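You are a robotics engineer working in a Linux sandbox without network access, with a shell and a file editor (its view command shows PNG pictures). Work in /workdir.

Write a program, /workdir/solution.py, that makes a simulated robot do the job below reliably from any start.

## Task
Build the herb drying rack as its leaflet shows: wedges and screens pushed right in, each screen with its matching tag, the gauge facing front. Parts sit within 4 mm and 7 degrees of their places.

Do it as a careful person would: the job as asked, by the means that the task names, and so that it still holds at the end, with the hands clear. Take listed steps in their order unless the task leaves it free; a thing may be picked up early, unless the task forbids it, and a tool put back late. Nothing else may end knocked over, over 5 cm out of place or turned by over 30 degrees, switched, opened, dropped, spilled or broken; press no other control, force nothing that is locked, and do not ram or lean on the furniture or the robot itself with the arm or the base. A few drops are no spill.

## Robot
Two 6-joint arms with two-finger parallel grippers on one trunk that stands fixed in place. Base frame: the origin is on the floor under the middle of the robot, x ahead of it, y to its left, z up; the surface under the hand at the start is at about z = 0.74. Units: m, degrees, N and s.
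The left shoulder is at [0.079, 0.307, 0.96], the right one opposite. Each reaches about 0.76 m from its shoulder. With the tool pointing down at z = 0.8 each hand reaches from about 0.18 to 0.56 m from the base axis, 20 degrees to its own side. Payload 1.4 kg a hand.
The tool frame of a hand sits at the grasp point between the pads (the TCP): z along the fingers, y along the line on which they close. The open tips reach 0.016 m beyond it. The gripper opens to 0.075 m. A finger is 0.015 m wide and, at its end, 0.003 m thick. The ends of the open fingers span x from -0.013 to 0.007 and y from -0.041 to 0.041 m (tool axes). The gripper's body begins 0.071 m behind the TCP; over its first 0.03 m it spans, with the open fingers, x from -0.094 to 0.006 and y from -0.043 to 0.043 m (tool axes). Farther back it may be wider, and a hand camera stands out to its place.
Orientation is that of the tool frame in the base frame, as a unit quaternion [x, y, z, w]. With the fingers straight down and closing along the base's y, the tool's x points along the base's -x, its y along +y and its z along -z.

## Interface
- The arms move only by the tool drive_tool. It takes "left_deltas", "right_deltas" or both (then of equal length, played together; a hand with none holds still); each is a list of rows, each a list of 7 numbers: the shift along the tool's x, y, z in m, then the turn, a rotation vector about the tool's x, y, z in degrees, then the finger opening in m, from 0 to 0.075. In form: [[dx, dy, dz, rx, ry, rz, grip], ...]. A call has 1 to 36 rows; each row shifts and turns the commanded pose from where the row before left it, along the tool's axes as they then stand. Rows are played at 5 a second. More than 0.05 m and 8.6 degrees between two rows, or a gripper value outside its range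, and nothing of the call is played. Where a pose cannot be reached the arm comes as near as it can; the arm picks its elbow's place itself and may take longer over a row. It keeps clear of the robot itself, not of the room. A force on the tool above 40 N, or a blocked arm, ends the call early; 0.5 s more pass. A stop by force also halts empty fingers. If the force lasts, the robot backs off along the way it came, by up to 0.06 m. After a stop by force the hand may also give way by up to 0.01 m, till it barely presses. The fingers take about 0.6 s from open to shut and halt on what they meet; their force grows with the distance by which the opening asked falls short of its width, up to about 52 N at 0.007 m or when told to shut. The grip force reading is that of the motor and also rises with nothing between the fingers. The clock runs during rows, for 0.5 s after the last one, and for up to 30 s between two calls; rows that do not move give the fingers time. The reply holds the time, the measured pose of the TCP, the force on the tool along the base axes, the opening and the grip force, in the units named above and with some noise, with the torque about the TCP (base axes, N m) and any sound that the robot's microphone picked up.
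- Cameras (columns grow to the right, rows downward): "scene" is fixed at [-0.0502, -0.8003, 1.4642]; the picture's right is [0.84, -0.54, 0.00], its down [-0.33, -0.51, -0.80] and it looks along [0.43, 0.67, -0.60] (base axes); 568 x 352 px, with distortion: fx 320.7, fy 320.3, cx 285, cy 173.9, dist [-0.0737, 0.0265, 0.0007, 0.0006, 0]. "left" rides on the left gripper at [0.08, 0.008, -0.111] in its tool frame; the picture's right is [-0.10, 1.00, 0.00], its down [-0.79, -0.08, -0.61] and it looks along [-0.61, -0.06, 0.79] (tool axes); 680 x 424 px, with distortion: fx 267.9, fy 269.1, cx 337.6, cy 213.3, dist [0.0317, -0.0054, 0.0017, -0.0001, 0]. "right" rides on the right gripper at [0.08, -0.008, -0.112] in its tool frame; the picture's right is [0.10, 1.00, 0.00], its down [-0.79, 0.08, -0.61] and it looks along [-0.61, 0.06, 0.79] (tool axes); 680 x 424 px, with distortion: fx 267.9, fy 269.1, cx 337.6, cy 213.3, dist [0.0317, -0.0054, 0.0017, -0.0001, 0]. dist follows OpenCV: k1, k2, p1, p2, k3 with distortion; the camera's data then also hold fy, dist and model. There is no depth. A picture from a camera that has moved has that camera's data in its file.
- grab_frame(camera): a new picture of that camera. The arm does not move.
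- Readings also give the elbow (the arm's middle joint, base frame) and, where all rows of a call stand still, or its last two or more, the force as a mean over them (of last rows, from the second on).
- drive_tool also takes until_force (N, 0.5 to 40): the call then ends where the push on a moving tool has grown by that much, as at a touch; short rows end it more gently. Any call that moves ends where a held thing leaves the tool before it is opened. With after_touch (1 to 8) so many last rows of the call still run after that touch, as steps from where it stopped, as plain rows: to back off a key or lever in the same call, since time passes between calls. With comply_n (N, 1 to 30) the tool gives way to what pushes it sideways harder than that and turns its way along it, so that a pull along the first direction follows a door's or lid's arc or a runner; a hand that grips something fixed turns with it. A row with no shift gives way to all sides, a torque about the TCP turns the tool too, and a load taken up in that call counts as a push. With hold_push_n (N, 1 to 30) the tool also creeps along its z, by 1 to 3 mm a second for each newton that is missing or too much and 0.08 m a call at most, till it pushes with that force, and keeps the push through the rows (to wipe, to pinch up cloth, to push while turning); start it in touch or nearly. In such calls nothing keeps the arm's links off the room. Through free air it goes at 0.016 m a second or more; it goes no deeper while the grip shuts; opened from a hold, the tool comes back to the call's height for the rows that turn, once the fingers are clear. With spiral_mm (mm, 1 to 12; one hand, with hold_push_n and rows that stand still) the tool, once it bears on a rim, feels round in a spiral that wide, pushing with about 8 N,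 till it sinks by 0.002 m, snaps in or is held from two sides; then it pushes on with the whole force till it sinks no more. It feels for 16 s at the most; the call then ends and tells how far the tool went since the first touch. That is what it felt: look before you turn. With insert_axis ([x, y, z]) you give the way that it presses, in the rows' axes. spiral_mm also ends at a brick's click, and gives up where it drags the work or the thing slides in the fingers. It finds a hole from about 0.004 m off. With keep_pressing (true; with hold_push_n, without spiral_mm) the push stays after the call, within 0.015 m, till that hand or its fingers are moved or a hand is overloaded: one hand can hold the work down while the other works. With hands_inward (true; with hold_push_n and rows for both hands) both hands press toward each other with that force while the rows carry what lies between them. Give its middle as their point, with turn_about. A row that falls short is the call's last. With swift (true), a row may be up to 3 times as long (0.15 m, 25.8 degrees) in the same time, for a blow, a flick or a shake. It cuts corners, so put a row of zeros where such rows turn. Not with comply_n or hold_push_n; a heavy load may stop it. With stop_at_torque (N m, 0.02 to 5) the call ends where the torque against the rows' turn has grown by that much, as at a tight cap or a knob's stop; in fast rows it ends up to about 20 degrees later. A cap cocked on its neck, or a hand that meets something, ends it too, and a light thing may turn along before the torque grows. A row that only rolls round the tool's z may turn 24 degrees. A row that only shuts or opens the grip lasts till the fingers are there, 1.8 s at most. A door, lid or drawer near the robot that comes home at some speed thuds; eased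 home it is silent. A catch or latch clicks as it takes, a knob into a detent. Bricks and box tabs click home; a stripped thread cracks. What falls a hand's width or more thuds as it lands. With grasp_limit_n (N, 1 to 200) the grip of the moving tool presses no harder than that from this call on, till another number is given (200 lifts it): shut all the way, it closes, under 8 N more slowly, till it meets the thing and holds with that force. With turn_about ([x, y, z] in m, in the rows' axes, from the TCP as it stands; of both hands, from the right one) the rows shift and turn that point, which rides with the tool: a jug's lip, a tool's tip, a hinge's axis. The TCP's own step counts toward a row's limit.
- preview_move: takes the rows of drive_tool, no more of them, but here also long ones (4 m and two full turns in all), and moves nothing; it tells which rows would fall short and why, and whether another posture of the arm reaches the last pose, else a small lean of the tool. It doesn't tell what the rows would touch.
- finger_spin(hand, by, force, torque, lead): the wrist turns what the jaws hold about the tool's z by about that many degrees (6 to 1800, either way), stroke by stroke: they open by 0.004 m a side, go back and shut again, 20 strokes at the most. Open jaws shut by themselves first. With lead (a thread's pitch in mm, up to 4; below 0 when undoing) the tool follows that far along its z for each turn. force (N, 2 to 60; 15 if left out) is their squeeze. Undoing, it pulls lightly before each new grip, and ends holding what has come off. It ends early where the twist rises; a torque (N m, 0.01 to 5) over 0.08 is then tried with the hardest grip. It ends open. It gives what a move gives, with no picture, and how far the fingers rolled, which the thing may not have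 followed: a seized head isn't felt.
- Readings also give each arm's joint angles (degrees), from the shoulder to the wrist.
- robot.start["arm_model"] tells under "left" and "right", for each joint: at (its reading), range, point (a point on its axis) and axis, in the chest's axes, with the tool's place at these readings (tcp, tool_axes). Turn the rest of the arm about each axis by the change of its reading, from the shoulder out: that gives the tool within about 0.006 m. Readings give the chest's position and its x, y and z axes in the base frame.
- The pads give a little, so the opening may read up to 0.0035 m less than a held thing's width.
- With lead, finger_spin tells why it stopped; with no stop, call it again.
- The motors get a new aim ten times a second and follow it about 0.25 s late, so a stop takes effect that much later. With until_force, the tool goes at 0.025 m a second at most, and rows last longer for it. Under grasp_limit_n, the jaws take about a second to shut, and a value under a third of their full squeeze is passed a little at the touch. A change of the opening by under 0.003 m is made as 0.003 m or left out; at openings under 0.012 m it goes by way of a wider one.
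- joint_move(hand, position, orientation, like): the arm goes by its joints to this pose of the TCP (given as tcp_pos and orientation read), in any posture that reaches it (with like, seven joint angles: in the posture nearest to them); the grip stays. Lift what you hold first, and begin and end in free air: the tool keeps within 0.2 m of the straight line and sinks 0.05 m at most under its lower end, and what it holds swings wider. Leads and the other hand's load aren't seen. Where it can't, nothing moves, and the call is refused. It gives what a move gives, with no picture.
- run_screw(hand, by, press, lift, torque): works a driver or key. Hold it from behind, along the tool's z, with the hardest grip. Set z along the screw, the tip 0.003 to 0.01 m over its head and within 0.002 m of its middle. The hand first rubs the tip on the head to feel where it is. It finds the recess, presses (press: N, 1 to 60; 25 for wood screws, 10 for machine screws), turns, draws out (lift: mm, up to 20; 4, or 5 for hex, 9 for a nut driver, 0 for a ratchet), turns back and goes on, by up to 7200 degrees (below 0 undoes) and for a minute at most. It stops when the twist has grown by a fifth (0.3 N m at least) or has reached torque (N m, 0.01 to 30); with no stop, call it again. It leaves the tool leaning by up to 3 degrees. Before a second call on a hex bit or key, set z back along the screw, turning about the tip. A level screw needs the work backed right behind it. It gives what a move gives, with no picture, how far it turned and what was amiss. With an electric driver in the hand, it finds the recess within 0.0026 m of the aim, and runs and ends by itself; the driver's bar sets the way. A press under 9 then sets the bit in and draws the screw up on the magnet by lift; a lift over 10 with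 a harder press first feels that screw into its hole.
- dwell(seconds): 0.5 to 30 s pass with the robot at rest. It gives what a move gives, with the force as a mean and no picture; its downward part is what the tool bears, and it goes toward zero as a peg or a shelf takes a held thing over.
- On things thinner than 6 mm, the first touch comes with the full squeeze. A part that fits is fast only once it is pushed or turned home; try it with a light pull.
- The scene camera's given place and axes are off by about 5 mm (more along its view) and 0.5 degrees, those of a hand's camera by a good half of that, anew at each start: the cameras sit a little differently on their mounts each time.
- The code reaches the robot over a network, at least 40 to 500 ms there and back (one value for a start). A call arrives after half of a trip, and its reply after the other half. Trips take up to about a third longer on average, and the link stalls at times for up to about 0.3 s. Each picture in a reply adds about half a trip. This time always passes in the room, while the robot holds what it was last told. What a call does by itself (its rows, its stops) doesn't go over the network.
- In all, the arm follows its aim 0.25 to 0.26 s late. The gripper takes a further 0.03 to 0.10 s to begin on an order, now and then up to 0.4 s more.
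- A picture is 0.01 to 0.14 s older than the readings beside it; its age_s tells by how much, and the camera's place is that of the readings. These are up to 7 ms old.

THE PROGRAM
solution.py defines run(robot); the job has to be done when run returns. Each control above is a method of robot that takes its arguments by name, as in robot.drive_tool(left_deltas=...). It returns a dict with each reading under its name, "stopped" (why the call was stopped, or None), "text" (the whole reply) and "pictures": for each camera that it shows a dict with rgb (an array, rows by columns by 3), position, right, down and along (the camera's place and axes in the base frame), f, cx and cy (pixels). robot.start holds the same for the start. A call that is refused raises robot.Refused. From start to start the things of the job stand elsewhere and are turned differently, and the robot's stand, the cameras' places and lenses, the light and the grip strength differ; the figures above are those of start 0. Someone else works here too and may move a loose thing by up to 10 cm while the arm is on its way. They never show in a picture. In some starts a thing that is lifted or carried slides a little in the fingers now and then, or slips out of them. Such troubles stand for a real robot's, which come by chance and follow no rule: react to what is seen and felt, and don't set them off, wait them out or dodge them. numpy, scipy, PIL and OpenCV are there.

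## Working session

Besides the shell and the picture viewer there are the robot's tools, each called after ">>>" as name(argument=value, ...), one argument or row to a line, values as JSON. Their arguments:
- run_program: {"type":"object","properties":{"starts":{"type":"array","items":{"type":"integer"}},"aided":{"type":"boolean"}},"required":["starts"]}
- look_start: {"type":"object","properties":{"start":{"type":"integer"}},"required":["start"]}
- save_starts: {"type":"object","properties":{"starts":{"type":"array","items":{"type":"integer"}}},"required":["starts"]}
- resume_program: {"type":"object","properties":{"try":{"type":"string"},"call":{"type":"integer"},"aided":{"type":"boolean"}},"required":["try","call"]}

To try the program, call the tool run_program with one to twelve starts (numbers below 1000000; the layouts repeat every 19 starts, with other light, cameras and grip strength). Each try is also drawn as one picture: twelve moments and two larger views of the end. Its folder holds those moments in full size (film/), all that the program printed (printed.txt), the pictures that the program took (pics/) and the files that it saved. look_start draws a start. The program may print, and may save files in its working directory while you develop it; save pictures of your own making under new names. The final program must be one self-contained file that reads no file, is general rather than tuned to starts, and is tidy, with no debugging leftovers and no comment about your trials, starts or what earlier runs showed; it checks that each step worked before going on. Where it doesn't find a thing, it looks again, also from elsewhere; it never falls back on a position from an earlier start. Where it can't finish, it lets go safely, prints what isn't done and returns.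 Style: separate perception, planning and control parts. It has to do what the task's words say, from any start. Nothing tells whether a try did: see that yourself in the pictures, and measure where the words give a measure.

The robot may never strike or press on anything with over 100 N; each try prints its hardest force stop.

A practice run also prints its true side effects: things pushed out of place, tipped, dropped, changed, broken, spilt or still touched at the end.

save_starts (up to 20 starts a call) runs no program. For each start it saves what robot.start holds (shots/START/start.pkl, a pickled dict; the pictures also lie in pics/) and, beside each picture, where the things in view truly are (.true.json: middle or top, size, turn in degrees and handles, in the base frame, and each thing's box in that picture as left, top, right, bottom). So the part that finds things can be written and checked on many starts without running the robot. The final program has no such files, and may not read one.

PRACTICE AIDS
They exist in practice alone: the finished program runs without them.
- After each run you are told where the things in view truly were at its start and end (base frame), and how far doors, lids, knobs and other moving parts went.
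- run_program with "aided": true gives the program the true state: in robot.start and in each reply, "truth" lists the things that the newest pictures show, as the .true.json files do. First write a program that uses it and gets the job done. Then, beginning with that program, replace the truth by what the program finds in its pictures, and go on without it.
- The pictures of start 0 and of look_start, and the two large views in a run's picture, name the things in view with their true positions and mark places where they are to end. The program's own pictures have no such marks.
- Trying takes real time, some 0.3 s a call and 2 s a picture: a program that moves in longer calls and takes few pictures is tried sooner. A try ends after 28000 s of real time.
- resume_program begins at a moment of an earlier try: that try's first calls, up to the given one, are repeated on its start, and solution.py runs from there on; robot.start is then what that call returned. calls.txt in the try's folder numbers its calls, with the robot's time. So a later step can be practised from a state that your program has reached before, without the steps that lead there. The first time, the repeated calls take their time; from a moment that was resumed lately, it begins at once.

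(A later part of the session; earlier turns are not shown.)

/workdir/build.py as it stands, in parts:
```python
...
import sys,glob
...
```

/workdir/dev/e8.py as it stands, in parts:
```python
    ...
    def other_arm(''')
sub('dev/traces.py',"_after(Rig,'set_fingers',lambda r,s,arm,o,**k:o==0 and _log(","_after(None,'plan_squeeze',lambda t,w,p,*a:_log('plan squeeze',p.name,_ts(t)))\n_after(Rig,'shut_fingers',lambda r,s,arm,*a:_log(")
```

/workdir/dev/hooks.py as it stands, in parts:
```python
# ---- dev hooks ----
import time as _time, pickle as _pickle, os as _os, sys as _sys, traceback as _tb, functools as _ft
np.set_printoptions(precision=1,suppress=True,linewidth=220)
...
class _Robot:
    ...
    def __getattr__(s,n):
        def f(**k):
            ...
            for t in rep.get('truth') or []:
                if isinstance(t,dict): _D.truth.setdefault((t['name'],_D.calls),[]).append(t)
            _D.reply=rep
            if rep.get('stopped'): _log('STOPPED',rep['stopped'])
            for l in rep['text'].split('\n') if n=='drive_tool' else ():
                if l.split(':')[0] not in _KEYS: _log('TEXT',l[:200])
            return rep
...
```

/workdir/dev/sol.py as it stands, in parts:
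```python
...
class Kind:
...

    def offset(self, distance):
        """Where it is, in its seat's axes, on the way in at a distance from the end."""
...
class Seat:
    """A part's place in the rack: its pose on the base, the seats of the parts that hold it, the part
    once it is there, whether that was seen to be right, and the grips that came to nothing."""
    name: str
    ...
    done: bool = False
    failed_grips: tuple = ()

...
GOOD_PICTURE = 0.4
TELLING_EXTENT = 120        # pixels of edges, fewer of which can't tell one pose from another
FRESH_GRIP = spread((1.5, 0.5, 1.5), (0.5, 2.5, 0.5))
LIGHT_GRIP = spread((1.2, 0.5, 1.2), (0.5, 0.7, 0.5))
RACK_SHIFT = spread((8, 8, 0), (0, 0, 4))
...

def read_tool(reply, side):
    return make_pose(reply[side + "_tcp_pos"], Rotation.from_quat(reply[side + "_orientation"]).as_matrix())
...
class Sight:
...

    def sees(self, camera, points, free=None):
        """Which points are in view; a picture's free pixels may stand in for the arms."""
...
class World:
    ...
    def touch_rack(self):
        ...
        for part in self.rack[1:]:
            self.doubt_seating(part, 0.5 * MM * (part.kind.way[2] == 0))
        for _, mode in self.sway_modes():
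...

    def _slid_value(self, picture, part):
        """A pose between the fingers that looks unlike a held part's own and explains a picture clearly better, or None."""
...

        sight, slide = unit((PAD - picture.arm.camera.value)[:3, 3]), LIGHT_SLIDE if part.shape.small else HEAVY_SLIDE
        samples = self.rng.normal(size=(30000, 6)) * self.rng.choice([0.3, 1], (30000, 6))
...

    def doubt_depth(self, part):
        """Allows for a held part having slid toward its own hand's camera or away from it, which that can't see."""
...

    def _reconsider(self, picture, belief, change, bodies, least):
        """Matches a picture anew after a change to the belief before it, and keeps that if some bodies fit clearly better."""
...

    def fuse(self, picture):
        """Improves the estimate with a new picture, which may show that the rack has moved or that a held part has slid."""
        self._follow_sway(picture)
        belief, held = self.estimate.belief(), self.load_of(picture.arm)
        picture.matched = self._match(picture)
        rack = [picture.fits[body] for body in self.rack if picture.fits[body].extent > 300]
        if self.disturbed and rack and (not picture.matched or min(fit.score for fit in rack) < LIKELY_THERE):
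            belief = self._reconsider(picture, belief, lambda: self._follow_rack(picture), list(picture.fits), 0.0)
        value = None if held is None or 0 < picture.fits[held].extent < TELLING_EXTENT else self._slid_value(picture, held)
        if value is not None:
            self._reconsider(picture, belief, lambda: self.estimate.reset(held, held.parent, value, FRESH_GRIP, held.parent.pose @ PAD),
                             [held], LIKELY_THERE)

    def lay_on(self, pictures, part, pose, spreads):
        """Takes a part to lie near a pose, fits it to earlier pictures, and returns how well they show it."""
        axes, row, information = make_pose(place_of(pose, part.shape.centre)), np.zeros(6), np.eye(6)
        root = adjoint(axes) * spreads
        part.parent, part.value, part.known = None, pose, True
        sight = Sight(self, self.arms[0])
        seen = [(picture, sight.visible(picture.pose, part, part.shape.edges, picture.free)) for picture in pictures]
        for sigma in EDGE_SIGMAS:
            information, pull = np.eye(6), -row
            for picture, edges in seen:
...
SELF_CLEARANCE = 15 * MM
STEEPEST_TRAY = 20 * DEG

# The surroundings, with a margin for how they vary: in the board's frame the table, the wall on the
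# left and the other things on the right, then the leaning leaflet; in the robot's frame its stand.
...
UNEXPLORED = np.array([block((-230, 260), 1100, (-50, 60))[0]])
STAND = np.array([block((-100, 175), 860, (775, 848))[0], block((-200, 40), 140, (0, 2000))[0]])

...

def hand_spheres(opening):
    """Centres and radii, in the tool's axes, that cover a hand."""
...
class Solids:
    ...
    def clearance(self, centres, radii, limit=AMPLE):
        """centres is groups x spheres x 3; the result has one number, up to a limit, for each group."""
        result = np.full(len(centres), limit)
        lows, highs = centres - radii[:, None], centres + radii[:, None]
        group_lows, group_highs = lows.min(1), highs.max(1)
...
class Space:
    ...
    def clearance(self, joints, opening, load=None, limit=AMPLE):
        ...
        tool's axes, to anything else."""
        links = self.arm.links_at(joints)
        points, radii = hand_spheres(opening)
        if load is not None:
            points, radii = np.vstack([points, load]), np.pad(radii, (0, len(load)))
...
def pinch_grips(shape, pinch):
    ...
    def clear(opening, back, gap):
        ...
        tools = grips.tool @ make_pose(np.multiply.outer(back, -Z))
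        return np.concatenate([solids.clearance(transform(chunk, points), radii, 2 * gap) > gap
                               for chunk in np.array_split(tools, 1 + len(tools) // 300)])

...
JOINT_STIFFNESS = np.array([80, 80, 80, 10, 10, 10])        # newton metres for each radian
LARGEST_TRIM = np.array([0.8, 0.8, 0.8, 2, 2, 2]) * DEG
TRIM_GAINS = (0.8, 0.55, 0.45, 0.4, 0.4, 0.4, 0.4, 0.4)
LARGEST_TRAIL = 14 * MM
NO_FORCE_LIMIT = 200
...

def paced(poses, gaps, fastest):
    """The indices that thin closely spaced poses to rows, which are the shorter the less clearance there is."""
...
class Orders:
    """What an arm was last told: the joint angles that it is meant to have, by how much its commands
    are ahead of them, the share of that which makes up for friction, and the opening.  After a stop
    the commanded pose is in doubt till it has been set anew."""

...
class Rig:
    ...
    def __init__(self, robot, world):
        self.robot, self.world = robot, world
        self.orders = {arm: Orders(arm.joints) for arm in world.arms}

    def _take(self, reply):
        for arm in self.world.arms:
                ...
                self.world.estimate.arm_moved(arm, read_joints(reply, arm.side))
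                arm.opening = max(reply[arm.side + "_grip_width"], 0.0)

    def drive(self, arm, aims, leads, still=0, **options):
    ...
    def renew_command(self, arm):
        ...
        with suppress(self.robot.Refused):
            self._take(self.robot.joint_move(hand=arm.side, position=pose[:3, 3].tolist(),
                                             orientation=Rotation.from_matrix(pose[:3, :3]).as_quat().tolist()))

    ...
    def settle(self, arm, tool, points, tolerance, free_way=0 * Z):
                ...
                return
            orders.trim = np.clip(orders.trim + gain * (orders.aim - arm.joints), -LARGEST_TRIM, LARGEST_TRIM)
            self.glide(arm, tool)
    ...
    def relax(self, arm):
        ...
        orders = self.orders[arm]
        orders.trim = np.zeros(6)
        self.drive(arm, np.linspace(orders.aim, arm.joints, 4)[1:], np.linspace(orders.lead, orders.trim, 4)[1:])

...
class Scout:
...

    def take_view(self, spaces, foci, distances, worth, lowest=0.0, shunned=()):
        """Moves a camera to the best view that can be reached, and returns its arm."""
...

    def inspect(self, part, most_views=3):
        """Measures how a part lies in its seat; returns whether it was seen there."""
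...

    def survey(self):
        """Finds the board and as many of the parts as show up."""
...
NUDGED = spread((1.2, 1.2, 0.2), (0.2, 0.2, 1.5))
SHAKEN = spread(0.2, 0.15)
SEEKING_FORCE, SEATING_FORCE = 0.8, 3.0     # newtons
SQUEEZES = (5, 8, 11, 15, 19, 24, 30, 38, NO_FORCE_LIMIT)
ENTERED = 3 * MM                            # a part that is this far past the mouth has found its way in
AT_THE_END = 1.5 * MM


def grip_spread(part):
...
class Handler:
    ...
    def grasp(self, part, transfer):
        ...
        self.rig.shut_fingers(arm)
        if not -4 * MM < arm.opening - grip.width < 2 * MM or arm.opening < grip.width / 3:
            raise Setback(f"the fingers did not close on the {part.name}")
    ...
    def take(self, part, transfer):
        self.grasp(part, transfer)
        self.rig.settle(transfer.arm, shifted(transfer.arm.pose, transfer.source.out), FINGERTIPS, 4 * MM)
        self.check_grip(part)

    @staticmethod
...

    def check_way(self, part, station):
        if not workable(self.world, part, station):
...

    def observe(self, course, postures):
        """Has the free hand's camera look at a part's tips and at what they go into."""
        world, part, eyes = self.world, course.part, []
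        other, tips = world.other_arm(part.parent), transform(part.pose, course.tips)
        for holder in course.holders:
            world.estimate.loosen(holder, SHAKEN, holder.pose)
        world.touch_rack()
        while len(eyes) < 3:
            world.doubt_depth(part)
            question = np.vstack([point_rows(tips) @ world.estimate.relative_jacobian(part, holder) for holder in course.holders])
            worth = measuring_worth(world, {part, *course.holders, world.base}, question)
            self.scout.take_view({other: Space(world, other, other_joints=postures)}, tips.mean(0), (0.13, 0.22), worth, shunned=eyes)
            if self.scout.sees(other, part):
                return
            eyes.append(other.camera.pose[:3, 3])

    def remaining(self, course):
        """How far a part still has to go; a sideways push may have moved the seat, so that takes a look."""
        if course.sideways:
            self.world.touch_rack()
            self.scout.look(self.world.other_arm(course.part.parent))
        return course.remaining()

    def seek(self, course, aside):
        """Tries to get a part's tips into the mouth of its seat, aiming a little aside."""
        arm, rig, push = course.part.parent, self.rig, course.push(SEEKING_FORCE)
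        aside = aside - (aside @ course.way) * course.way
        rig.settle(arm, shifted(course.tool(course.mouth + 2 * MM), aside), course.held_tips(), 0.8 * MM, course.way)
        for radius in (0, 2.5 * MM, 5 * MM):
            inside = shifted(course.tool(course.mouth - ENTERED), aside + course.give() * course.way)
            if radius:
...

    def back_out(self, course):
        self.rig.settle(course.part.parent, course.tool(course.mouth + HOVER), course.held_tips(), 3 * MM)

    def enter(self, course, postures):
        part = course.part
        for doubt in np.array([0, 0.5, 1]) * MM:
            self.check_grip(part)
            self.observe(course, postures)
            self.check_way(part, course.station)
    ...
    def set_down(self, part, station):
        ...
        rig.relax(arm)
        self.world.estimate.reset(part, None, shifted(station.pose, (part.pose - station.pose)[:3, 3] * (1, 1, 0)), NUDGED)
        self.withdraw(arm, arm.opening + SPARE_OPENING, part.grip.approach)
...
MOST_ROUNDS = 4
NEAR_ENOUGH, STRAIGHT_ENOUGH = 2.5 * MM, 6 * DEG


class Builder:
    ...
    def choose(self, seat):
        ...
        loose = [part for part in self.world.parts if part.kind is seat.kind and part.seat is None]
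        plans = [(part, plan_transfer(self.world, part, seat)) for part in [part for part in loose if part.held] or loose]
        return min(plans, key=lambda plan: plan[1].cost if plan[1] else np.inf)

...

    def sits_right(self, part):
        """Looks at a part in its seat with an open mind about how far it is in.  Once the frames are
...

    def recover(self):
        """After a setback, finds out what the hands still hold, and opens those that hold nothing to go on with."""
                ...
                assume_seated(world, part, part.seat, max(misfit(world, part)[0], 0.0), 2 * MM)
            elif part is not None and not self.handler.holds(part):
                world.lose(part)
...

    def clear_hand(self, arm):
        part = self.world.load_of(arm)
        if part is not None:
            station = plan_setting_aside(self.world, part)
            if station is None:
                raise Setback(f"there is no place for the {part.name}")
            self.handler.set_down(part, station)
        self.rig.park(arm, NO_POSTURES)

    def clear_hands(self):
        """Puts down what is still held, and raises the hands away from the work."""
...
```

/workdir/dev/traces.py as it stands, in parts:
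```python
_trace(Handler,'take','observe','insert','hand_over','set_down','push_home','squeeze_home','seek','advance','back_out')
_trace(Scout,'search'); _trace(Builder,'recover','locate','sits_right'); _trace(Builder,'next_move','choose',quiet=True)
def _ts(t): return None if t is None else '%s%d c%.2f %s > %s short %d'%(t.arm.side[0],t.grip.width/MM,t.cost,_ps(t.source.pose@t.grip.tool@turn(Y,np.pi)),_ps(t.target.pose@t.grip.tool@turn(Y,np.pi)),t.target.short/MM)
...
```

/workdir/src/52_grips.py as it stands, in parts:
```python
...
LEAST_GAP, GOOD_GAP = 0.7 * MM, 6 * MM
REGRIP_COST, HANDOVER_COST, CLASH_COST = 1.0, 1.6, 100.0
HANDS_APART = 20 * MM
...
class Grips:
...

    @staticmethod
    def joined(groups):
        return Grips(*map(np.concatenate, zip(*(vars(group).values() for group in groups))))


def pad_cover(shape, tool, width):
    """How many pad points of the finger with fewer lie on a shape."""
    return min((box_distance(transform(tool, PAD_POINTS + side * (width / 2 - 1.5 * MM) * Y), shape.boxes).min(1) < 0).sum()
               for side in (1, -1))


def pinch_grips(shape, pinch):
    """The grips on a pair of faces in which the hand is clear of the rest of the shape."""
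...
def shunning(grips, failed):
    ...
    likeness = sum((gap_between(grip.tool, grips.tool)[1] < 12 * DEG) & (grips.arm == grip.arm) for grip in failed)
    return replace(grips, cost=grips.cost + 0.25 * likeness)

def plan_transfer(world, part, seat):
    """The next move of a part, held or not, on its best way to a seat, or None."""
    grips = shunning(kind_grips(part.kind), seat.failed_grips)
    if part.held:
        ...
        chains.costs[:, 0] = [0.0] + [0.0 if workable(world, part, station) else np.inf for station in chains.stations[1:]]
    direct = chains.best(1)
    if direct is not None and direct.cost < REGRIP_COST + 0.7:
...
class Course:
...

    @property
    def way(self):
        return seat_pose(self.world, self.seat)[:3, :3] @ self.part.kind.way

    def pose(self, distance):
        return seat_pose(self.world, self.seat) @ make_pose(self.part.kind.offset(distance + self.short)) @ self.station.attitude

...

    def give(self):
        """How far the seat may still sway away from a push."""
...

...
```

```bash
cd /workdir; grep -B1 -A0 joint_move runs/035_start1/calls.txt | tr '\n' ';'; cat dev/ed.py; cat > dev/e10.py <<'E'
from ed import *
# ---- control
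sub('60','LARGEST_TRIM = np.array([0.8, 0.8, 0.8, 2, 2, 2]) * DEG','LARGEST_TRIM = 11 * MM, 3 * DEG')
sub('60','LARGEST_TRAIL = 14 * MM','LARGEST_TRAIL = 20 * MM')
sub('60','''def paced(''','''def limited(trim, joints):
    """A trim of the commands, scaled down if it would move the tool too far."""
    return trim / max(1, *np.divide(gap_between(tool_pose(joints), tool_pose(joints + trim)), LARGEST_TRIM))


def paced(''')
sub('60','np.clip(orders.trim + gain * (orders.aim - arm.joints), -LARGEST_TRIM, LARGEST_TRIM)','limited(orders.trim + gain * (orders.aim - arm.joints), orders.aim)')
sub('60','''and the opening.  After a stop
    the commanded pose is in doubt till it has been set anew."""''','''and the opening.  After a stop,
    or after many small rows, the commanded pose is in doubt till it has been set anew."""''')
sub('60','''        self.orders = {arm: Orders(arm.joints) for arm in world.arms}
''','''        self.orders = {arm: Orders(arm.joints) for arm in world.arms}
        self.angles = {arm: robot.start[arm.side + "_joint angles"] for arm in world.arms}
''')
sub('60','''                arm.opening = max(reply[arm.side + "_grip_width"], 0.0)
''','''                arm.opening, self.angles[arm] = max(reply[arm.side + "_grip_width"], 0.0), reply[arm.side + "_joint angles"]
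''')
sub('60','''position=pose[:3, 3].tolist(),
''','''position=pose[:3, 3].tolist(), like=list(map(float, self.angles[arm])),
''')
sub('60','''        orders.trim = np.zeros(6)
        self.drive(arm, np.linspace(orders.aim, arm.joints, 4)''','''        orders.trim, orders.in_doubt = np.zeros(6), True
        self.drive(arm, np.linspace(orders.aim, arm.joints, 4)''')
sub('50','block((-100, 175), 860, (775, 848))','block((-100, 180), 860, (775, 856))')
# ---- perception
sub('44','''def read_tool(''','''def slide_spread(part):
    return LIGHT_SLIDE if part.shape.small else HEAVY_SLIDE


def read_tool(''')
sub('44','[:3, 3]), LIGHT_SLIDE if part.shape.small else HEAVY_SLIDE','[:3, 3]), slide_spread(part)')
sub('44','TELLING_EXTENT = 120        # pixels of edges, fewer of which can\'t tell one pose from another\n','TELLING_EXTENT = 120        # pixels of edges, fewer of which can\'t tell one pose from another\nLARGE_EXTENT = 300\n')
sub('44','0.5 * MM * (part.kind.way[2] == 0)','0.5 * MM * part.kind.slides')
sub('25','''    def offset(self''','''    @property
    def slides(self):
        """Whether it goes in level, so that its weight doesn't keep it home."""
        return self.way[2] == 0

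    def offset(self''')
sub('44','''    def _slid_value(''','''    def _drawn_value(self, picture, part):
        """A pose along its seat in which a picture shows a part, if that is clearly not its own, or None."""
        mode, shifts = np.zeros(self.estimate.size), np.arange(-25, 10, 0.5) * MM
        mode[part.slot] = np.pad(part.kind.way, (0, 3))
        group = [part, *(other for other in self.held_by(part) if not other.held)]
        shift = shifts[np.argmax(self._mode_scores(picture, group, mode[None])(shifts[:, None], 2) - 0.2 * np.abs(shifts))]
        return part.value @ make_pose(shift * part.kind.way) if abs(shift) > 1.2 * MM else None

    def _redraw(self, part, value):
        part.value = value
        self.doubt_seating(part, 1 * MM)

    def _slid_value(''')
span('44','    def doubt_depth(','    def _reconsider(','''    def doubt_grip(self, part, seen):
        """Allows for a held part having slid: if its own hand's camera has seen it, only along that line of sight."""
        if seen:
            sight = make_pose(part.centre, aligning(Z, unit(part.centre - part.parent.camera.pose[:3, 3])))
            self.estimate.loosen(part, spread((0, 0, 4 if part.shape.small else 1), 0), sight)
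        else:
            self.estimate.loosen(part, 0.7 * slide_spread(part), part.parent.pose @ PAD)

''')
span('44','    def fuse(','    def lay_on(','''    def fuse(self, picture):
        """Improves the estimate with a new picture, which may show that a part has slid in its seat or in
        the fingers, or that the rack has moved."""
        def fits_badly(body):
            return picture.fits[body].extent > LARGE_EXTENT and not (picture.matched and picture.fits[body].score > LIKELY_THERE)

        self._follow_sway(picture)
        belief, held = self.estimate.belief(), self.load_of(picture.arm)
        picture.matched = self._match(picture)
        for part in self.rack[1:]:
            value = self._drawn_value(picture, part) if picture.matched and part.kind.slides and fits_badly(part) else None
            if value is not None:
                belief = self._reconsider(picture, belief, partial(self._redraw, part, value), [part], LIKELY_THERE)
        if self.disturbed and any(map(fits_badly, self.rack)):
            belief = self._reconsider(picture, belief, partial(self._follow_rack, picture), list(picture.fits), 0.0)
        carried = held is not None and held.seat is None and not 0 < picture.fits[held].extent < TELLING_EXTENT
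        value = self._slid_value(picture, held) if carried else None
        if value is not None:
            self._reconsider(picture, belief, partial(self.estimate.reset, held, held.parent, value, FRESH_GRIP, held.parent.pose @ PAD),
                             [held], LIKELY_THERE)

''')
# ---- scout
span('70','    def sees(','    def take_view(','''    def sees(self, arm, part, least_extent=0):
        picture = self.look(arm)
        return picture.matched and picture.fits[part].score > LIKELY_THERE and picture.fits[part].extent > least_extent

''')
span('70','    def inspect(','    def survey(','''    def inspect(self, part, most_views=3, shunned=()):
        """Measures how a part lies in its seat; returns whether it was seen there."""
        world, eyes, holders = self.world, list(shunned), self.world.holders_of(part.seat)
        for _ in range(most_views):
            rows = point_rows(transform(part.pose, box_corners(part.shape.bounds)))
            worth = measuring_worth(world, {part, *holders, world.base}, rows @ world.estimate.relative_jacobian(part, holders[0]))
            arm = self.take_view(self.both_spaces(), part.centre, np.array([0.14, 0.2]) + part.shape.radius / 2, worth, shunned=eyes)
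            if self.sees(arm, part):
                return True
            eyes.append(arm.camera.pose[:3, 3])
        return False

''')
# ---- planning
sub('52','REGRIP_COST, HANDOVER_COST, CLASH_COST = 1.0, 1.6, 100.0','FAILURE_COST, REGRIP_COST, HANDOVER_COST, CLASH_COST = 0.5, 1.0, 1.6, 100.0')
sub('52','grips.cost + 0.25 * likeness','grips.cost + FAILURE_COST * likeness ** 2')
span('52','    grips = shunning(kind_grips(part.kind), seat.failed_grips)','    direct = chains.best(1)','''    grips = kind_grips(part.kind)
    if part.held:
        grips = Grips.joined([replace(present_grip(part)[0], cost=np.float64(0))[None], grips])
    chains = Chains(world, part, [Station(part.pose, LIFT * Z), *seat_stations(world, seat)], shunning(grips, seat.failed_grips))
    if part.held:
        shunned, chains.grips.cost[0] = chains.grips.cost[0], 0.0
        chains.costs[0], chains.checked[:, 0] = np.inf, True
        chains.costs[:, 0] = [0.0] + [shunned if workable(world, part, station) else np.inf for station in chains.stations[1:]]
''')
sub('52','''    def give(self):''','''    @property
    def yielding(self):
        """Whether the seat is easily moved by what goes into it."""
        return self.sideways or any(holder.kind.slides for holder in self.seat.holders)

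    def give(self):''')
span('52','    def remaining(self):','\n\n\n','''    def remaining(self):
        """How far the hindmost tip still has to go."""
        return ((transform(self.pose(0), self.tips) - transform(self.part.pose, self.tips)) @ self.way).max()

    def astray(self):
        """How far the tips are beside their way."""
        return length((transform(self.pose(self.remaining()), self.tips) - transform(self.part.pose, self.tips)).mean(0))''')
# ---- handling
sub('74','SHAKEN = spread(0.2, 0.15)\n','SET_DOWN = spread((2.5, 2.5, 0.2), (0.2, 0.2, 2))\nSHAKEN = spread(0.2, 0.15)\n')
sub('74','AT_THE_END = 1.5 * MM\n','AT_THE_END = 1.5 * MM\nOFF_COURSE = 4.5 * MM\n')
span('74','    @staticmethod\n    def holds(','    def check_way(','''    @staticmethod
    def holds(arm, grip):
        return max(grip.width - 4 * MM, grip.width / 3) < arm.opening < grip.width + 2 * MM

    def check_grip(self, part):
        """Measures how a part sits in the fingers, in which it may have slid; returns whether that was plain to see."""
        if not self.holds(part.parent, part.grip):
            raise Setback(f"the {part.name} is no longer in the hand")
        self.world.estimate.loosen(part, 0.5 * grip_spread(part), part.parent.pose @ PAD)
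        return any(self.scout.sees(part.parent, part, TELLING_EXTENT) for _ in range(2))

''')
sub('74','if not -4 * MM < arm.opening - grip.width < 2 * MM or arm.opening < grip.width / 3:','if not self.holds(arm, grip):')
span('74','    def observe(','    def seek(','''    def observe(self, course, postures):
        """Has both hands' cameras look at a part's tips and at what they go into."""
        world, part, eyes = self.world, course.part, []
        seen = self.check_grip(part)
        other, tips = world.other_arm(part.parent), transform(part.pose, course.tips)
        for holder in course.holders:
            world.estimate.loosen(holder, SHAKEN, holder.pose)
        world.touch_rack()
        while len(eyes) < 3:
            world.doubt_grip(part, seen)
            question = np.vstack([point_rows(tips) @ world.estimate.relative_jacobian(part, holder) for holder in course.holders])
            worth = measuring_worth(world, {part, *course.holders, world.base}, question)
            self.scout.take_view({other: Space(world, other, other_joints=postures)}, tips.mean(0), (0.13, 0.22), worth, shunned=eyes)
            if self.scout.sees(other, part):
                return
            eyes.append(other.camera.pose[:3, 3])
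        if not seen:
            raise Setback(f"the {part.name} isn't seen in the hand")

    def remaining(self, course):
        """How far a part still has to go; where it may have moved its seat, that takes a look."""
        if course.yielding:
            self.world.touch_rack()
            self.scout.look(self.world.other_arm(course.part.parent))
            if course.astray() > OFF_COURSE and course.part.seat is None:
                self.back_out(course)
                raise Setback(f"the {course.part.name} has missed its seat")
        return course.remaining()

''')
sub('74','''        rig.settle(arm, shifted(course.tool(course.mouth + 2 * MM), aside), course.held_tips(), 0.8 * MM, course.way)
''','''        for distance, tolerance in ((HOVER, 2 * MM), (2.5 * MM, 0.8 * MM)):
            rig.settle(arm, shifted(course.tool(course.mouth + distance), aside), course.held_tips(), tolerance, course.way)
''')
span('74','    def back_out(','    def enter(','''    def back_out(self, course):
        """Draws a part straight back to where it is clear of its seat."""
        arm, distance = course.part.parent, course.remaining()
        out = (course.pose(course.mouth + HOVER) - course.pose(distance))[:3, 3]
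        self.rig.settle(arm, shifted(arm.pose, out), course.held_tips(), 3 * MM)

''')
sub('74','''            self.check_grip(part)
            self.observe(''','''            self.observe(''')
sub('74','* (1, 1, 0)), NUDGED)','* (1, 1, 0)), SET_DOWN)')
sub('74','''        self.grasp(part, transfer)
        self.check_grip(part)
        course =''','''        self.grasp(part, transfer)
        self.scout.look(transfer.arm)
        course =''')
# ---- building
sub('25','''once it is there, whether that was seen to be right, and the grips that came to nothing."""''','''once it is there, whether that was seen to be right, how often it was put right, and the grips that
    came to nothing."""''')
sub('25','    failed_grips: tuple = ()','    corrections: int = 0\n    failed_grips: tuple = ()')
sub('78','NEAR_ENOUGH, STRAIGHT_ENOUGH = 2.5 * MM, 6 * DEG\n','''NEAR_ENOUGH, STRAIGHT_ENOUGH = 2.5 * MM, 5.2 * DEG
LENIENCIES = (1, 1.15, 1.3)     # for a part that has not yet, once, or more often been put right
''')
sub('78','* (part.kind.way[2] == 0)','* part.kind.slides')
span('78','    def sits_right(','    def recover(','''    def fault(self, part):
        """How badly a part is taken to sit, as a share of what is allowed.  Once the frames are joined,
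        their leaning is judged, and put right, at the wedges."""
        short, distance, angle = misfit(self.world, part)
        if part.kind.clamp:
            distance = max(distance, length(sway_at(self.world, part.seat)))
        elif self.world.held_by(part):
            distance = abs(short)
        return max(distance / NEAR_ENOUGH, angle / STRAIGHT_ENOUGH) / LENIENCIES[min(part.seat.corrections, 2)]

    def sits_right(self, part):
        """Looks at a part in its seat with an open mind about how far it is in, and from a second side if it seems a little off."""
        world = self.world
        world.doubt_seating(part, 2 * MM)
        if not self.scout.inspect(part):
            world.lose(part)
            raise Setback(f"the {part.name} isn't seen in its seat")
        if 1 <= self.fault(part) < 2:
            self.scout.inspect(part, 1, [arm.camera.pose[:3, 3] for arm in world.arms])
        return self.fault(part) < 1

    def put_right(self, part):
        askew = misfit(self.world, part)[2] >= STRAIGHT_ENOUGH * LENIENCIES[1]
        transfer = plan_push(self.world, part) if askew or not part.kind.clamp else None
        if transfer is None and part.kind.clamp:
            self.attempt(part.seat, self.handler.squeeze_home, part, plan_squeeze(self.world, part))
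        else:
            self.attempt(part.seat, self.handler.push_home, part, transfer)
        part.seat.corrections += 1

    def set_aside(self, part):
        station = plan_setting_aside(self.world, part)
        if station is None:
            raise Setback(f"there is no place for the {part.name}")
        self.handler.set_down(part, station)

    def go_on_with(self, part):
        """Makes a new attempt with a part that is still in the hand, if what is to hold it is still in place."""
        seat = next(seat for seat in self.world.seats if seat.kind is part.kind and seat.part is None)
        if all(holder.part for holder in seat.holders):
            for holder in seat.holders:
                holder.done = self.sits_right(holder.part)
            self.attempt(seat, self.handler.move, part, plan_transfer(self.world, part, seat))
        else:
            self.set_aside(part)

    def next_move(self):
        """Does whatever comes next for a part that is held, or else for the first step that isn't done."""
        seat = next(seat for seat in self.world.seats if not seat.done)
        part, missing = seat.part, [part for part in self.world.parts if part.kind is seat.kind and not part.known]
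        held = [part for part in self.world.parts if part.held]
        if held:
            self.go_on_with(held[0])
        elif part is None and missing:
            self.locate(missing[0], seat)
        elif part is None:
            self.attempt(seat, self.handler.move, *self.choose(seat))
        elif self.sits_right(part):
            seat.done = True
            for holder in seat.holders:
                holder.done = not holder.kind.slides or self.fault(holder.part) < 1
        else:
            self.put_right(part)

''')
sub('78','''        plans = [(part, plan_transfer(self.world, part, seat)) for part in [part for part in loose if part.held] or loose]
''','''        plans = [(part, plan_transfer(self.world, part, seat)) for part in loose]
''')
sub('78','not self.handler.holds(part)','not self.handler.holds(arm, part.grip)')
span('78','    def clear_hand(','        self.rig.park(arm, NO_POSTURES)\n\n    def clear_hands','''    def clear_hand(self, arm):
        part = self.world.load_of(arm)
        if part is not None:
            self.set_aside(part)
''')
E
cd dev; PYTHONPATH=. python3 e10.py; cd ..; sed -n 12,27p src/00_head.py; tail -12 src/52_grips.py
```

```text
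313 730.9 s dwell;314 732.7 s joint_move;--;323 757.8 s dwell;324 759.6 s joint_move;--;334 787.6 s dwell;335 789.3 s joint_move;--;344 825.1 s dwell;345 827.0 s joint_move;--;365 892.8 s drive_tool;366 894.0 s joint_move;"""tiny edit helper: from ed import sub"""
def sub(f,a,b,n=1):
    p='/workdir/'+(f if '/' in f else __import__('glob').glob('/workdir/src/%s*'%f)[0][9:]); s=open(p).read()
    assert s.count(a)==n or (n==0 and a in s),(f,s.count(a),a[:70]); open(p,'w').write(s.replace(a,b))
def span(f,a,b,new):
    p='/workdir/'+(f if '/' in f else __import__('glob').glob('/workdir/src/%s*'%f)[0][9:]); s=open(p).read()
    i=s.index(a); j=s.index(b,i) if b else len(s); open(p,'w').write(s[:i]+new+s[j:])

All poses are kept in the frame of the work board: its origin is the middle of the board's top,
x points away from the robot, y to the robot's left and z up.
"""

import itertools
from contextlib import suppress
from dataclasses import dataclass, replace
from functools import cache, cached_property

import cv2
import numpy as np
from scipy.spatial import ConvexHull
from scipy.spatial.transform import Rotation


    def push(self, force):
        return self.held_tips().mean(0), force * self.way

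    def remaining(self):
        """How far the hindmost tip still has to go."""
        return ((transform(self.pose(0), self.tips) - transform(self.part.pose, self.tips)) @ self.way).max()

    def astray(self):
        """How far the tips are beside their way."""
        return length((transform(self.pose(self.remaining()), self.tips) - transform(self.part.pose, self.tips)).mean(0))
```

```bash
cd /workdir; sed -i 's/from functools import cache, cached_property/from functools import cache, cached_property, partial/' src/00_head.py; python3 build.py; export OMP_NUM_THREADS=1 OPENBLAS_NUM_THREADS=1; cat dev/g1.py dev/rp.py; sed -n 176,266p src/42_picture.py | grep -n "def match_scores" -A62
```

```text
from lay import *
def show(tr):
    out=[]
    while tr:
        out.append('%s%d %s>%s%s'%(tr.arm.side[0],tr.grip.width/MM,ps(tr.source.pose@tr.grip.tool@turn(Y,np.pi)).split('|')[1][:-1],ps(tr.target.pose@tr.grip.tool@turn(Y,np.pi)).split('|')[1][:-1],' short' if tr.target.short else ''))
        if not tr.target.seat: out.append('AIR' if tr.target.in_air else 'down z%.0f'%tr.target.pose[2,2])
        tr=tr.onward
    return ' | '.join(out)
if __name__=='__main__':
  for i in map(int,sys.argv[2:]):
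    w=layout(i,int(sys.argv[1]))
    for seat in w.seats:
        t0=time.time()
        cands=[p for p in w.parts if p.kind is seat.kind and p.seat is None]
        plans=[(plan_transfer(w,p,seat),p) for p in cands]; plans=[x for x in plans if x[0]]
        tr,p=min(plans,key=lambda x:x[0].cost) if plans else (None,cands[0])
        p.value=seat_pose(w,seat); p.seat=seat; seat.part=p
        if len(sys.argv)==3 or tr is None or tr.onward or tr.cost>1.7: print('%2d %-14s %.0fs'%(i,seat.name[:14],time.time()-t0),'NONE' if tr is None else 'c%.1f '%tr.cost+show(tr),flush=True)
"""replay a saved fuse: python3 rp.py RUN N [seeds]"""
import sys; exec(open('/workdir/dev/sol.py').read().split('def run(robot)')[0].split('# ---- dev hooks ----')[0]); exec(open('/workdir/dev/hooks.py').read())
def load(run,n):
    rig=_restore('/workdir/runs/%s/bad_%03d.pkl'%(run,n)); w=rig.world; arm=w.arms[SIDES.index(_D.ck['side'])]
    return w,arm,w.picture(arm,_D.ck['rgb'])
if __name__=='__main__':
    _os.chdir('/workdir/v'); _D.save=False
    for seed in range(int(sys.argv[3]) if len(sys.argv)>3 else 1):
        w,arm,pic=load(sys.argv[1],int(sys.argv[2])); w.rng=np.random.default_rng(seed); p=w.load_of(arm)
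        if seed==0: _overlay(w,pic,'prior')
        v=p and p.value; w.fuse(pic)
        if p: print(pose_twist(invert(PAD)@p.value@invert(v)@PAD)/(MM,MM,MM,DEG,DEG,DEG))
        if seed==0: _overlay(w,pic,'post')
    cv2.imwrite('a.png',np.hstack([cv2.imread('o_prior.jpg'),cv2.imread('o_post.jpg')]))
49:def match_scores(shape, poses, picture, sigma, hidden=(False, False)):
50-    """How well a shape, at each of many poses, explains the edges and colours of a picture.  hidden
51-    marks edge and face samples to leave out.  The more blurred the picture, the fewer samples are used."""
52-    every = 1 + sigma // 2
53-    (edges, edges_seen), (faces, faces_seen) = ((samples[::every], (seen & ~np.asarray(out))[:, ::every])
54-                                                for (samples, seen), out in zip(shape.sketch, hidden))
55-    placed = invert(picture.pose) @ poses
56-    views = np.argmax((invert(placed)[:, :3, 3] - shape.centre).astype(np.float32) @ VIEW_DIRECTIONS.T, 1)
57-    rotations = placed[:, :3, :3]
58-    carried = np.concatenate([rotations, np.cross(placed[:, :3, 3:], rotations, axis=1)], 2)[:, :2]
59-    normals = applied(carried, np.hstack([np.cross(edges.points, edges.ways), edges.ways]))
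60-    points = applied(placed[:, :3], np.pad(edges.points, ((0, 0), (0, 1)), constant_values=1))
61-    evidence = picture.edge_evidence(direction_bins(normals[..., 0], normals[..., 1]), points, sigma)
62-    scores = (evidence * edges_seen[views]).mean(1)
63-    for paint in np.unique(faces.labels):
64-        painted = faces.labels == paint
65-        points = applied(placed[:, :3], np.pad(faces.points[painted], ((0, 0), (0, 1)), constant_values=1))
66-        evidence = picture.paint_evidence(paint, points, sigma, shape.small) * faces_seen[:, painted][views]
67-        scores += COLOUR_WEIGHT * evidence.sum(1) / len(faces)
68-    return scores
69-
70-
71-def climb_peaks(score, samples, widths, sigmas, rng, peaks, size=14, children=60):
72-    """Finds separate peaks of a score, starting from rows of parameters.  Each peak gets a small
73-    population that evolves while the pictures are blurred less and less; weak peaks drop out.
74-    widths are the parameters' rough peak widths.  Returns the best rows and their scores."""
75-    scores = np.concatenate([score(chunk, sigmas[0]) for chunk in np.array_split(samples, 1 + len(samples) // 1500)])
76-    seeds = []
77-    while len(seeds) < peaks and np.isfinite(scores).any():
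78-        seeds.append(samples[scores.argmax()])
79-        scores[length((samples - seeds[-1]) / widths) < 1.5] = -np.inf
80-    groups = np.array(seeds)[:, None] + 0.6 * widths * rng.normal(size=(len(seeds), children, len(widths)))
81-    groups[:, 0] = seeds
82-    for number, sigma in enumerate(sigmas):
83-        scores = score(groups.reshape(-1, len(widths)), sigma).reshape(groups.shape[:2])
84-        kept = np.argsort(-scores.max(1))[:max(3, int(peaks * 0.85 ** number))]
85-        best = np.take_along_axis(groups[kept], np.argsort(-scores[kept], 1)[:, :size, None], 1)
86-        picks = best[np.arange(len(best))[:, None], rng.integers(size, size=(3, len(best), children))]
87-        trials = (picks[0] + best[:, :1]) / 2 + rng.uniform(0.3, 1.1, picks.shape[1:3] + (1,)) * (picks[1] - picks[2])
88-        groups = np.concatenate([best, trials], 1)
89-    return best[:, 0], scores[kept].max(1)
90-
91-
```

```bash
cd /workdir; cat src/46_find.py; free -m | head -2; ps aux --sort=-rss | head -4 | cut -c1-150
```

```text
# ==================================================================================================
# Perception: finding parts that lie about
# ==================================================================================================

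TABLE_LEVEL = -BOARD_THICKNESS * MM
WORK_AREA = np.array([[-260, -600], [260, 520]]) * MM
LYING_FLAT = spread((2, 2, 0.15), (0.2, 0.2, 3))
LYING_ASKEW = spread(2, 4)
IN_HOLDER = spread((0.8, 0.8, 0.4), (0.3, 0.3, 1))
PICTURES_PER_POSE = 4


class Ground:
    """The heights of all that a loose part could lie on, as far as it begins below a ceiling."""
    CELL = 2 * MM

    def __init__(self, world, part, ceiling=0.0):
        self.origin = WORK_AREA[0] - 0.15
        self.heights = np.full(((WORK_AREA[1] + 0.15 - self.origin) / self.CELL).astype(int), TABLE_LEVEL, np.float32)
        solids = [transform(body.pose, box_corners(box)) for body in world.bodies for box in body.shape.boxes
                  if body.known and body is not part and not body.held]
        for corners in sorted(solids, key=lambda corners: corners[:, 2].max()):
            if corners[:, 2].min() < max(ceiling, 30 * MM):
                outline = np.rint((corners[:, :2] - self.origin) / self.CELL).astype(np.int32)[:, ::-1]
                cv2.fillConvexPoly(self.heights, cv2.convexHull(outline), float(corners[:, 2].max()))
        self.heights = cv2.erode(self.heights, np.ones((3, 3)))

    def under(self, points):
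        cells = np.clip(np.rint((points[..., :2] - self.origin) / self.CELL).astype(int), 0, np.array(self.heights.shape) - 1)
        return self.heights[cells[..., 0], cells[..., 1]]

    def dropped(self, points, poses):
        """The poses, raised or lowered till one of some points on them touches."""
        points = applied(poses[:, :3], np.pad(points, ((0, 0), (0, 1)), constant_values=1))
        return shifted(poses, (self.under(points) - points[..., 2]).max(-1)[..., None] * Z)


def area_grid(spacing):
    return np.stack(np.meshgrid(*(np.arange(low, high, spacing) for low, high in WORK_AREA.T)), -1).reshape(-1, 2)


def near_board(world, places):
    return (np.abs(places) < world.board.shape.bounds[0, 3:5] + 40 * MM).all(1)


def colour_map(shape, pictures, places, ground):
    """How much some pictures show a shape's paints over places on the ground."""
    levels = [place_of(pose, shape.mass_centre)[2] for pose, _ in shape.rests]
    results, paints = [], np.unique(shape.sketch[1][0].labels)
    for level in (min(levels), min(max(levels), 30 * MM)):
        points = np.column_stack([places, ground.under(places) + level])
        totals, counts = np.zeros(len(places)), np.ones(len(places))
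        for picture in pictures:
            local = transform(invert(picture.pose), points)
            totals += np.max([picture.paint_evidence(paint, local, 2, shape.small) for paint in paints], 0)
            counts += picture.shows(points)
        results.append(totals / counts)
    return np.max(results, 0)


def view_scores(shape, poses, pictures, sigma):
    """How well a shape at many poses explains the pictures that show each pose best."""
    centres = place_of(poses, shape.centre)
    weights = np.array([p.shows(centres) * np.minimum(0.25 / length(centres - p.pose[:3, 3]), 1) ** 2 for p in pictures])
    weights[weights < np.sort(weights, 0)[-min(len(pictures), PICTURES_PER_POSE)]] = 0
    scores = np.zeros(len(poses))
    for picture, weight in zip(pictures, weights):
        if weight.any():
            scores[weight > 0] += weight[weight > 0] * match_scores(shape, poses[weight > 0], picture, sigma)
    return scores / (weights.sum(0) + 0.35)


def lying_places(world, part, pictures, near=None, reach=0.15):
    """Poses in which a part might lie, best first, each with its score and the spread to give it.
    The search covers the whole work area, or the reach around and below a point.  A part that has gone
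    missing may have fallen, and so lie in more ways than one that was laid out."""
    shape, rng, fallen = part.shape, world.rng, part.lost_at is not None
    ground = Ground(world, part, 0.0 if near is None else near[2])
    twins = np.array([other.centre for other in world.parts if other.kind is part.kind and other.known]).reshape(-1, 3)
    ways = [(pose, steady) for pose, steady in shape.rests if pose[2, 2] > 0.99 or fallen or not part.kind.level]
    rests, supports = np.array([pose for pose, _ in ways]), shape.probes[:90]
    likelihoods = np.array([steady + 20 * DEG * shape.small + 40 * DEG * (pose[2, 2] > 0.99) for pose, steady in ways])
    large, places = not shape.small, area_grid(5 * MM)
    if near is not None:
        places = places[np.argsort(length(places - near[:2]))[:int(np.pi * (reach / (5 * MM)) ** 2)]]
    odds = np.exp((4 if large else 6) * colour_map(shape, pictures, places, ground))
    odds *= np.where(ground.under(places) > 1 * MM, 0.7 if fallen else 0.1, 1) * np.where(near_board(world, places), 1, 0.2)
    count = min(16000, 3000 + 12 * len(places)) if large else min(30000, 16000 + 6 * len(places))
    samples = np.column_stack([places[rng.choice(len(places), count, p=odds / odds.sum())] + rng.normal(0, 3 * MM, (count, 2)),
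                               rng.normal(0, DEG, (count, 2)) * rng.choice([0, 0, 4, 10 * fallen] if large else [0, 0, 18], (count, 1)),
                               rng.uniform(-np.pi, np.pi, count),
                               rng.choice(len(rests), count, p=likelihoods / likelihoods.sum())])

    def poses_of(rows, lean=1):
        upright = turn(Z, rows[:, 4]) @ rests[np.rint(rows[:, 5]).astype(int)]
        leaning = turn(X, lean * rows[:, 2]) @ turn(Y, lean * rows[:, 3]) @ upright
        return ground.dropped(supports, shifted(leaning, np.pad(rows[:, :2], ((0, 0), (0, 1)))))

    def score(rows, sigma):
        poses = poses_of(rows)
        raised = place_of(poses, shape.mass_centre)[:, 2] - rests[np.rint(rows[:, 5]).astype(int), 2] @ [*shape.mass_centre, 1]
        taken = (length((place_of(poses, shape.centre)[:, None] - twins) * (1, 1, 0.5)) < 22 * MM).any(1)
        return (view_scores(shape, poses, pictures, sigma) - taken - (0.04 if fallen else 0.12) * (raised > 6 * MM)
                - 0.08 * length(rows[:, 2:4]))

    widths = np.array([15 * MM, 15 * MM, 2 * DEG, 2 * DEG, 12 * DEG, 1e-6] if large else
                      [7 * MM, 7 * MM, 6 * DEG, 6 * DEG, 25 * DEG, 1e-6])
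    sigmas = [8, 8, 8, 4, 4, 4, 2, 2, 2, 2] if large else [4, 4, 2, 2, 2, 2, 1, 1, 1, 1]
    rows, scores = climb_peaks(score, samples, widths, sigmas, rng, 10 + count // 600)
    result = []
    for pose, flat, value in zip(poses_of(rows), poses_of(rows, 0), scores):
        under = ground.under(transform(flat, shape.mass_centre + 8 * MM * sphere_directions(12)))
        level = np.ptp(under) < 1 * MM and gap_between(pose, flat)[1] < 8 * DEG and gap_between(pose, flat)[0] < 6 * MM
        result.append((flat, value, LYING_FLAT) if level else (pose, value, LYING_ASKEW))
    for pose in HOLDER_POSES.get(part.name, ()):
        if near is None or length(pose[:2, 3] - near[:2]) < reach:
            result.append((pose, view_scores(shape, pose[None], pictures, 2)[0] + 0.1, IN_HOLDER))
    return sorted(result, key=lambda place: -place[1])


def distinct_places(places, count, distance, angle=np.pi):
    """The first few places of a list that differ from each other by a distance or an angle."""
    result = []
    for place in places:
        gaps = [gap_between(place[0], other[0]) for other in result]
        if len(result) < count and all(shift > distance or turned > angle for shift, turned in gaps):
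            result.append(place)
    return result


def best_place(world, part, close, others, near):
    """Lays a part where it best explains some close pictures of the ground near a point; returns that fit."""
    part.known = False
    places = distinct_places(lying_places(world, part, close + others, near, 35 * MM), 4, 4 * MM, 12 * DEG)
    scores = [world.lay_on(close, part, pose, spreads).score + 0.3 * score for pose, score, spreads in places]
    pose, _, spreads = places[np.argmax(scores)]
    return world.lay_on(close, part, pose, spreads)


               total        used        free      shared  buff/cache   available
Mem:            3984         315        3429          13         467        3669
USER       PID %CPU %MEM    VSZ   RSS TTY      STAT START   TIME COMMAND
root         1  0.2  0.3  65656 13444 ?        S<Ll Jan03   0:51 /process_api --firecracker-init --addr 0.0.0.0:2024 --max-ws-buffer-size 32768 --bloc
agent     1065  0.0  0.1   5952  5028 ?        Ss   Jan03   0:00 bash /dev/fd/3
```

```bash
cd /workdir/dev; export OMP_NUM_THREADS=1 OPENBLAS_NUM_THREADS=1; cat > e11.py <<'E'
from ed import *
sub('50','''        result = np.full(len(centres), limit)
''','''        if len(centres) > BATCH:
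            return np.concatenate([self.clearance(batch, radii, limit) for batch in batches(centres)])
        result = np.full(len(centres), limit)
''')
sub('50','''        links = self.arm.links_at(joints)
        points, radii = hand_spheres(opening)
''','''        if len(joints) > BATCH:
            return np.concatenate([self.clearance(batch, opening, load, limit) for batch in batches(joints)])
        links = self.arm.links_at(joints)
        points, radii = hand_spheres(opening)
''')
sub('50','''STEEPEST_TRAY = 20 * DEG
''','''STEEPEST_TRAY = 20 * DEG
BATCH = 100                 # postures that are worked on at once
''')
sub('50','''def hand_spheres(''','''def batches(rows):
    return np.array_split(rows, 1 + len(rows) // BATCH)


def hand_spheres(''')
sub('52','''        return np.concatenate([solids.clearance(transform(chunk, points), radii, 2 * gap) > gap
                               for chunk in np.array_split(tools, 1 + len(tools) // 300)])''','''        return np.concatenate([solids.clearance(transform(batch, points), radii, 2 * gap) > gap for batch in batches(tools)])''')
sub('dev/hooks.py',"if isinstance(t,dict): _D.truth.setdefault((t['name'],_D.calls),[]).append(t)","""if isinstance(t,dict):
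                    for k in [k for k in _D.truth if k[0]==t['name'] and k[1]<_D.calls]: del _D.truth[k]
                    _D.truth.setdefault((t['name'],_D.calls),[]).append(t)
            m=_resource.getrusage(0).ru_maxrss//1024
            if m>getattr(_D,'mem',300)+60: _D.mem=m; _log('MEM',m)""")
sub('dev/hooks.py',"import time as _time,","import resource as _resource, time as _time,")
sub('dev/traces.py',"'recover','locate','sits_right'","'recover','locate','sits_right','set_aside'")
E
PYTHONPATH=. python3 e11.py; cd ..; python3 build.py; cd dev; python3 t27.py | tail -4; (time python3 g1.py 0 0 1 2 3 4 5 6 7 8 9 > /tmp/g1a.txt) 2>&1 | grep real & python3 g1.py 0 10 11 12 13 14 15 16 17 18 > /tmp/g1b.txt; wait; cat /tmp/g1a.txt /tmp/g1b.txt | grep -v "wedge" | cut -c1-150; grep -c wedge /tmp/g1?.txt; grep NONE /tmp/g1?.txt
```

```text
grips kept 1 peak 31 rss 143 max 156
plan kept 0 peak 46 rss 154 max 178
rest kept 0 peak 49 rss 157 max 178
park kept 0 peak 13 rss 157 max 178
Still running in the background as job /tmp/bash_jobs.1000/92fb96c03f20 (pid 5088).
```

```bash
tail -n +5 /tmp/bash_jobs.1000/92fb96c03f20/stdout | awk '{print $1,$2,$3,$4,$5}' | grep -v "top bar" | tr '\n' ';'; grep -c "top bar" /tmp/g1?.txt
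```

```text
real 9m44.249s   ;0 nettle screen 12s c2.0;0 nettle tag 8s c1.9;1 nettle screen 10s c2.0;1 nettle tag 8s c1.9;1 lavender scree 16s c2.7;2 nettle tag 8s c1.9;2 lavender scree 15s c2.7;4 nettle tag 8s c2.2;6 nettle screen 11s c2.0;6 nettle tag 8s c3.8;6 lavender scree 13s c2.0;7 nettle tag 10s c3.9;7 calendula tag 7s c1.8;7 lavender scree 16s c2.7;7 gauge 3s c2.6 r14;10 nettle screen 15s NONE;10 nettle tag 10s c3.7;10 lavender scree 11s c2.0;10 chamomile scre 8s c2.0;11 nettle tag 8s c1.9;11 calendula tag 8s c3.7;11 lavender scree 16s c2.7;12 nettle screen 8s c2.0;12 nettle tag 8s c1.9;12 lavender scree 15s c2.7;14 nettle tag 9s c3.7;14 lavender scree 10s c2.0;15 nettle screen 11s c2.0;15 nettle tag 7s c2.0;15 lavender scree 12s c2.0;16 lavender scree 16s c2.7;17 calendula scre 9s c3.8;18 nettle screen 12s c2.0;18 nettle tag 9s c3.7;18 lavender scree 9s c2.0;/tmp/g1a.txt:9    ;/tmp/g1b.txt:7    ;/tmp/g1b.txt:10 nettle screen 15s NONE;/tmp/g1a.txt:5
/tmp/g1b.txt:3
```

```bash
cd /workdir; grep -h "^ 6\|^ 7\|^17" /tmp/g1?.txt | grep -v wedge | cut -c1-170; cat build.py; cat > dev/run_exp7.py <<'E'
import re
def run(robot):
    out=open('log.txt','w'); first=True
    for side,sg in (('right',-1),('left',1)):
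      T0=read_tool(robot.start,side)
      for y,yaw,roll in ((0.313,0,0),(0.1,0,0),(0.0,0,0),(0.2,40,0),(0.2,80,0),(0.2,-50,0),(0.42,0,0))[:7 if sg<0 else 3]:
        for pitch,z in ((0,.774),(15,.774),(30,.774),(50,.774),(30,.80),(50,.82),(70,.84),(70,.88)):
          xs=np.linspace(.385,.215,35); P=[T0]+[aimed_tool((x,sg*y,z),-sg*yaw*DEG,pitch*DEG,roll*DEG) for x in xs]; P=np.array(P)
          tw=pose_twist(invert(P[:-1])@P[1:])/(1,1,1,DEG,DEG,DEG)
          r=robot.preview_move(**{side+'_deltas':[[*t,0.03] for t in tw.tolist()]})
          print(side,sg*y,-sg*yaw,pitch,z,repr(r['text']),file=out,flush=True)
E
python3 build.py dev/run_exp7.py
```

```text
 6 nettle screen  11s c2.0 r14 -0 -0 0>-46 -0 0 | down z1 | l14 -46 -25 0>-0 -25 0
 6 nettle tag     8s c3.8 l4 90 -0 0>19 -0 -0 | down z1 | l36 -71 -55 0>-0 -55 -0
 6 lavender scree 13s c2.0 l14 -0 -0 0>-18 -0 -0 | down z1 | l14 -18 -30 0>-0 -30 0
 7 nettle tag     10s c3.9 l4 -90 15 0>24 15 0 | down z1 | r36 114 -55 0>-0 -55 -0
 7 calendula tag  7s c1.8 r4 90 -35 0>93 -35 -6
 7 lavender scree 16s c2.7 l6 -90 -45 -0>-90 -45 0 short
 7 gauge          3s c2.6 r14 -12 3 0>-88 -60 0 | down z1 | r44 2 -65 0>-0 -65 -0
17 calendula scre 9s c3.8 l6 -5 -35 0>-78 -35 0 | down z1 | l14 12 -40 -0>-0 -40 -0
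"""python3 build.py [dev files...] : concatenates src (and dev add-ons) into solution.py"""
import sys,glob
def build(extra=(),out='/workdir/solution.py'):
    s=''.join(open(f).read() for f in sorted(glob.glob('/workdir/src/*.py'))).rstrip()+'\n'
    for f in extra: s+='\n\n'+(open(f).read() if f.endswith('.py') else f+'\n')
    open(out,'w').write(s)
if __name__=='__main__':
    build(sys.argv[1:]); build((),'/workdir/dev/sol.py')
```

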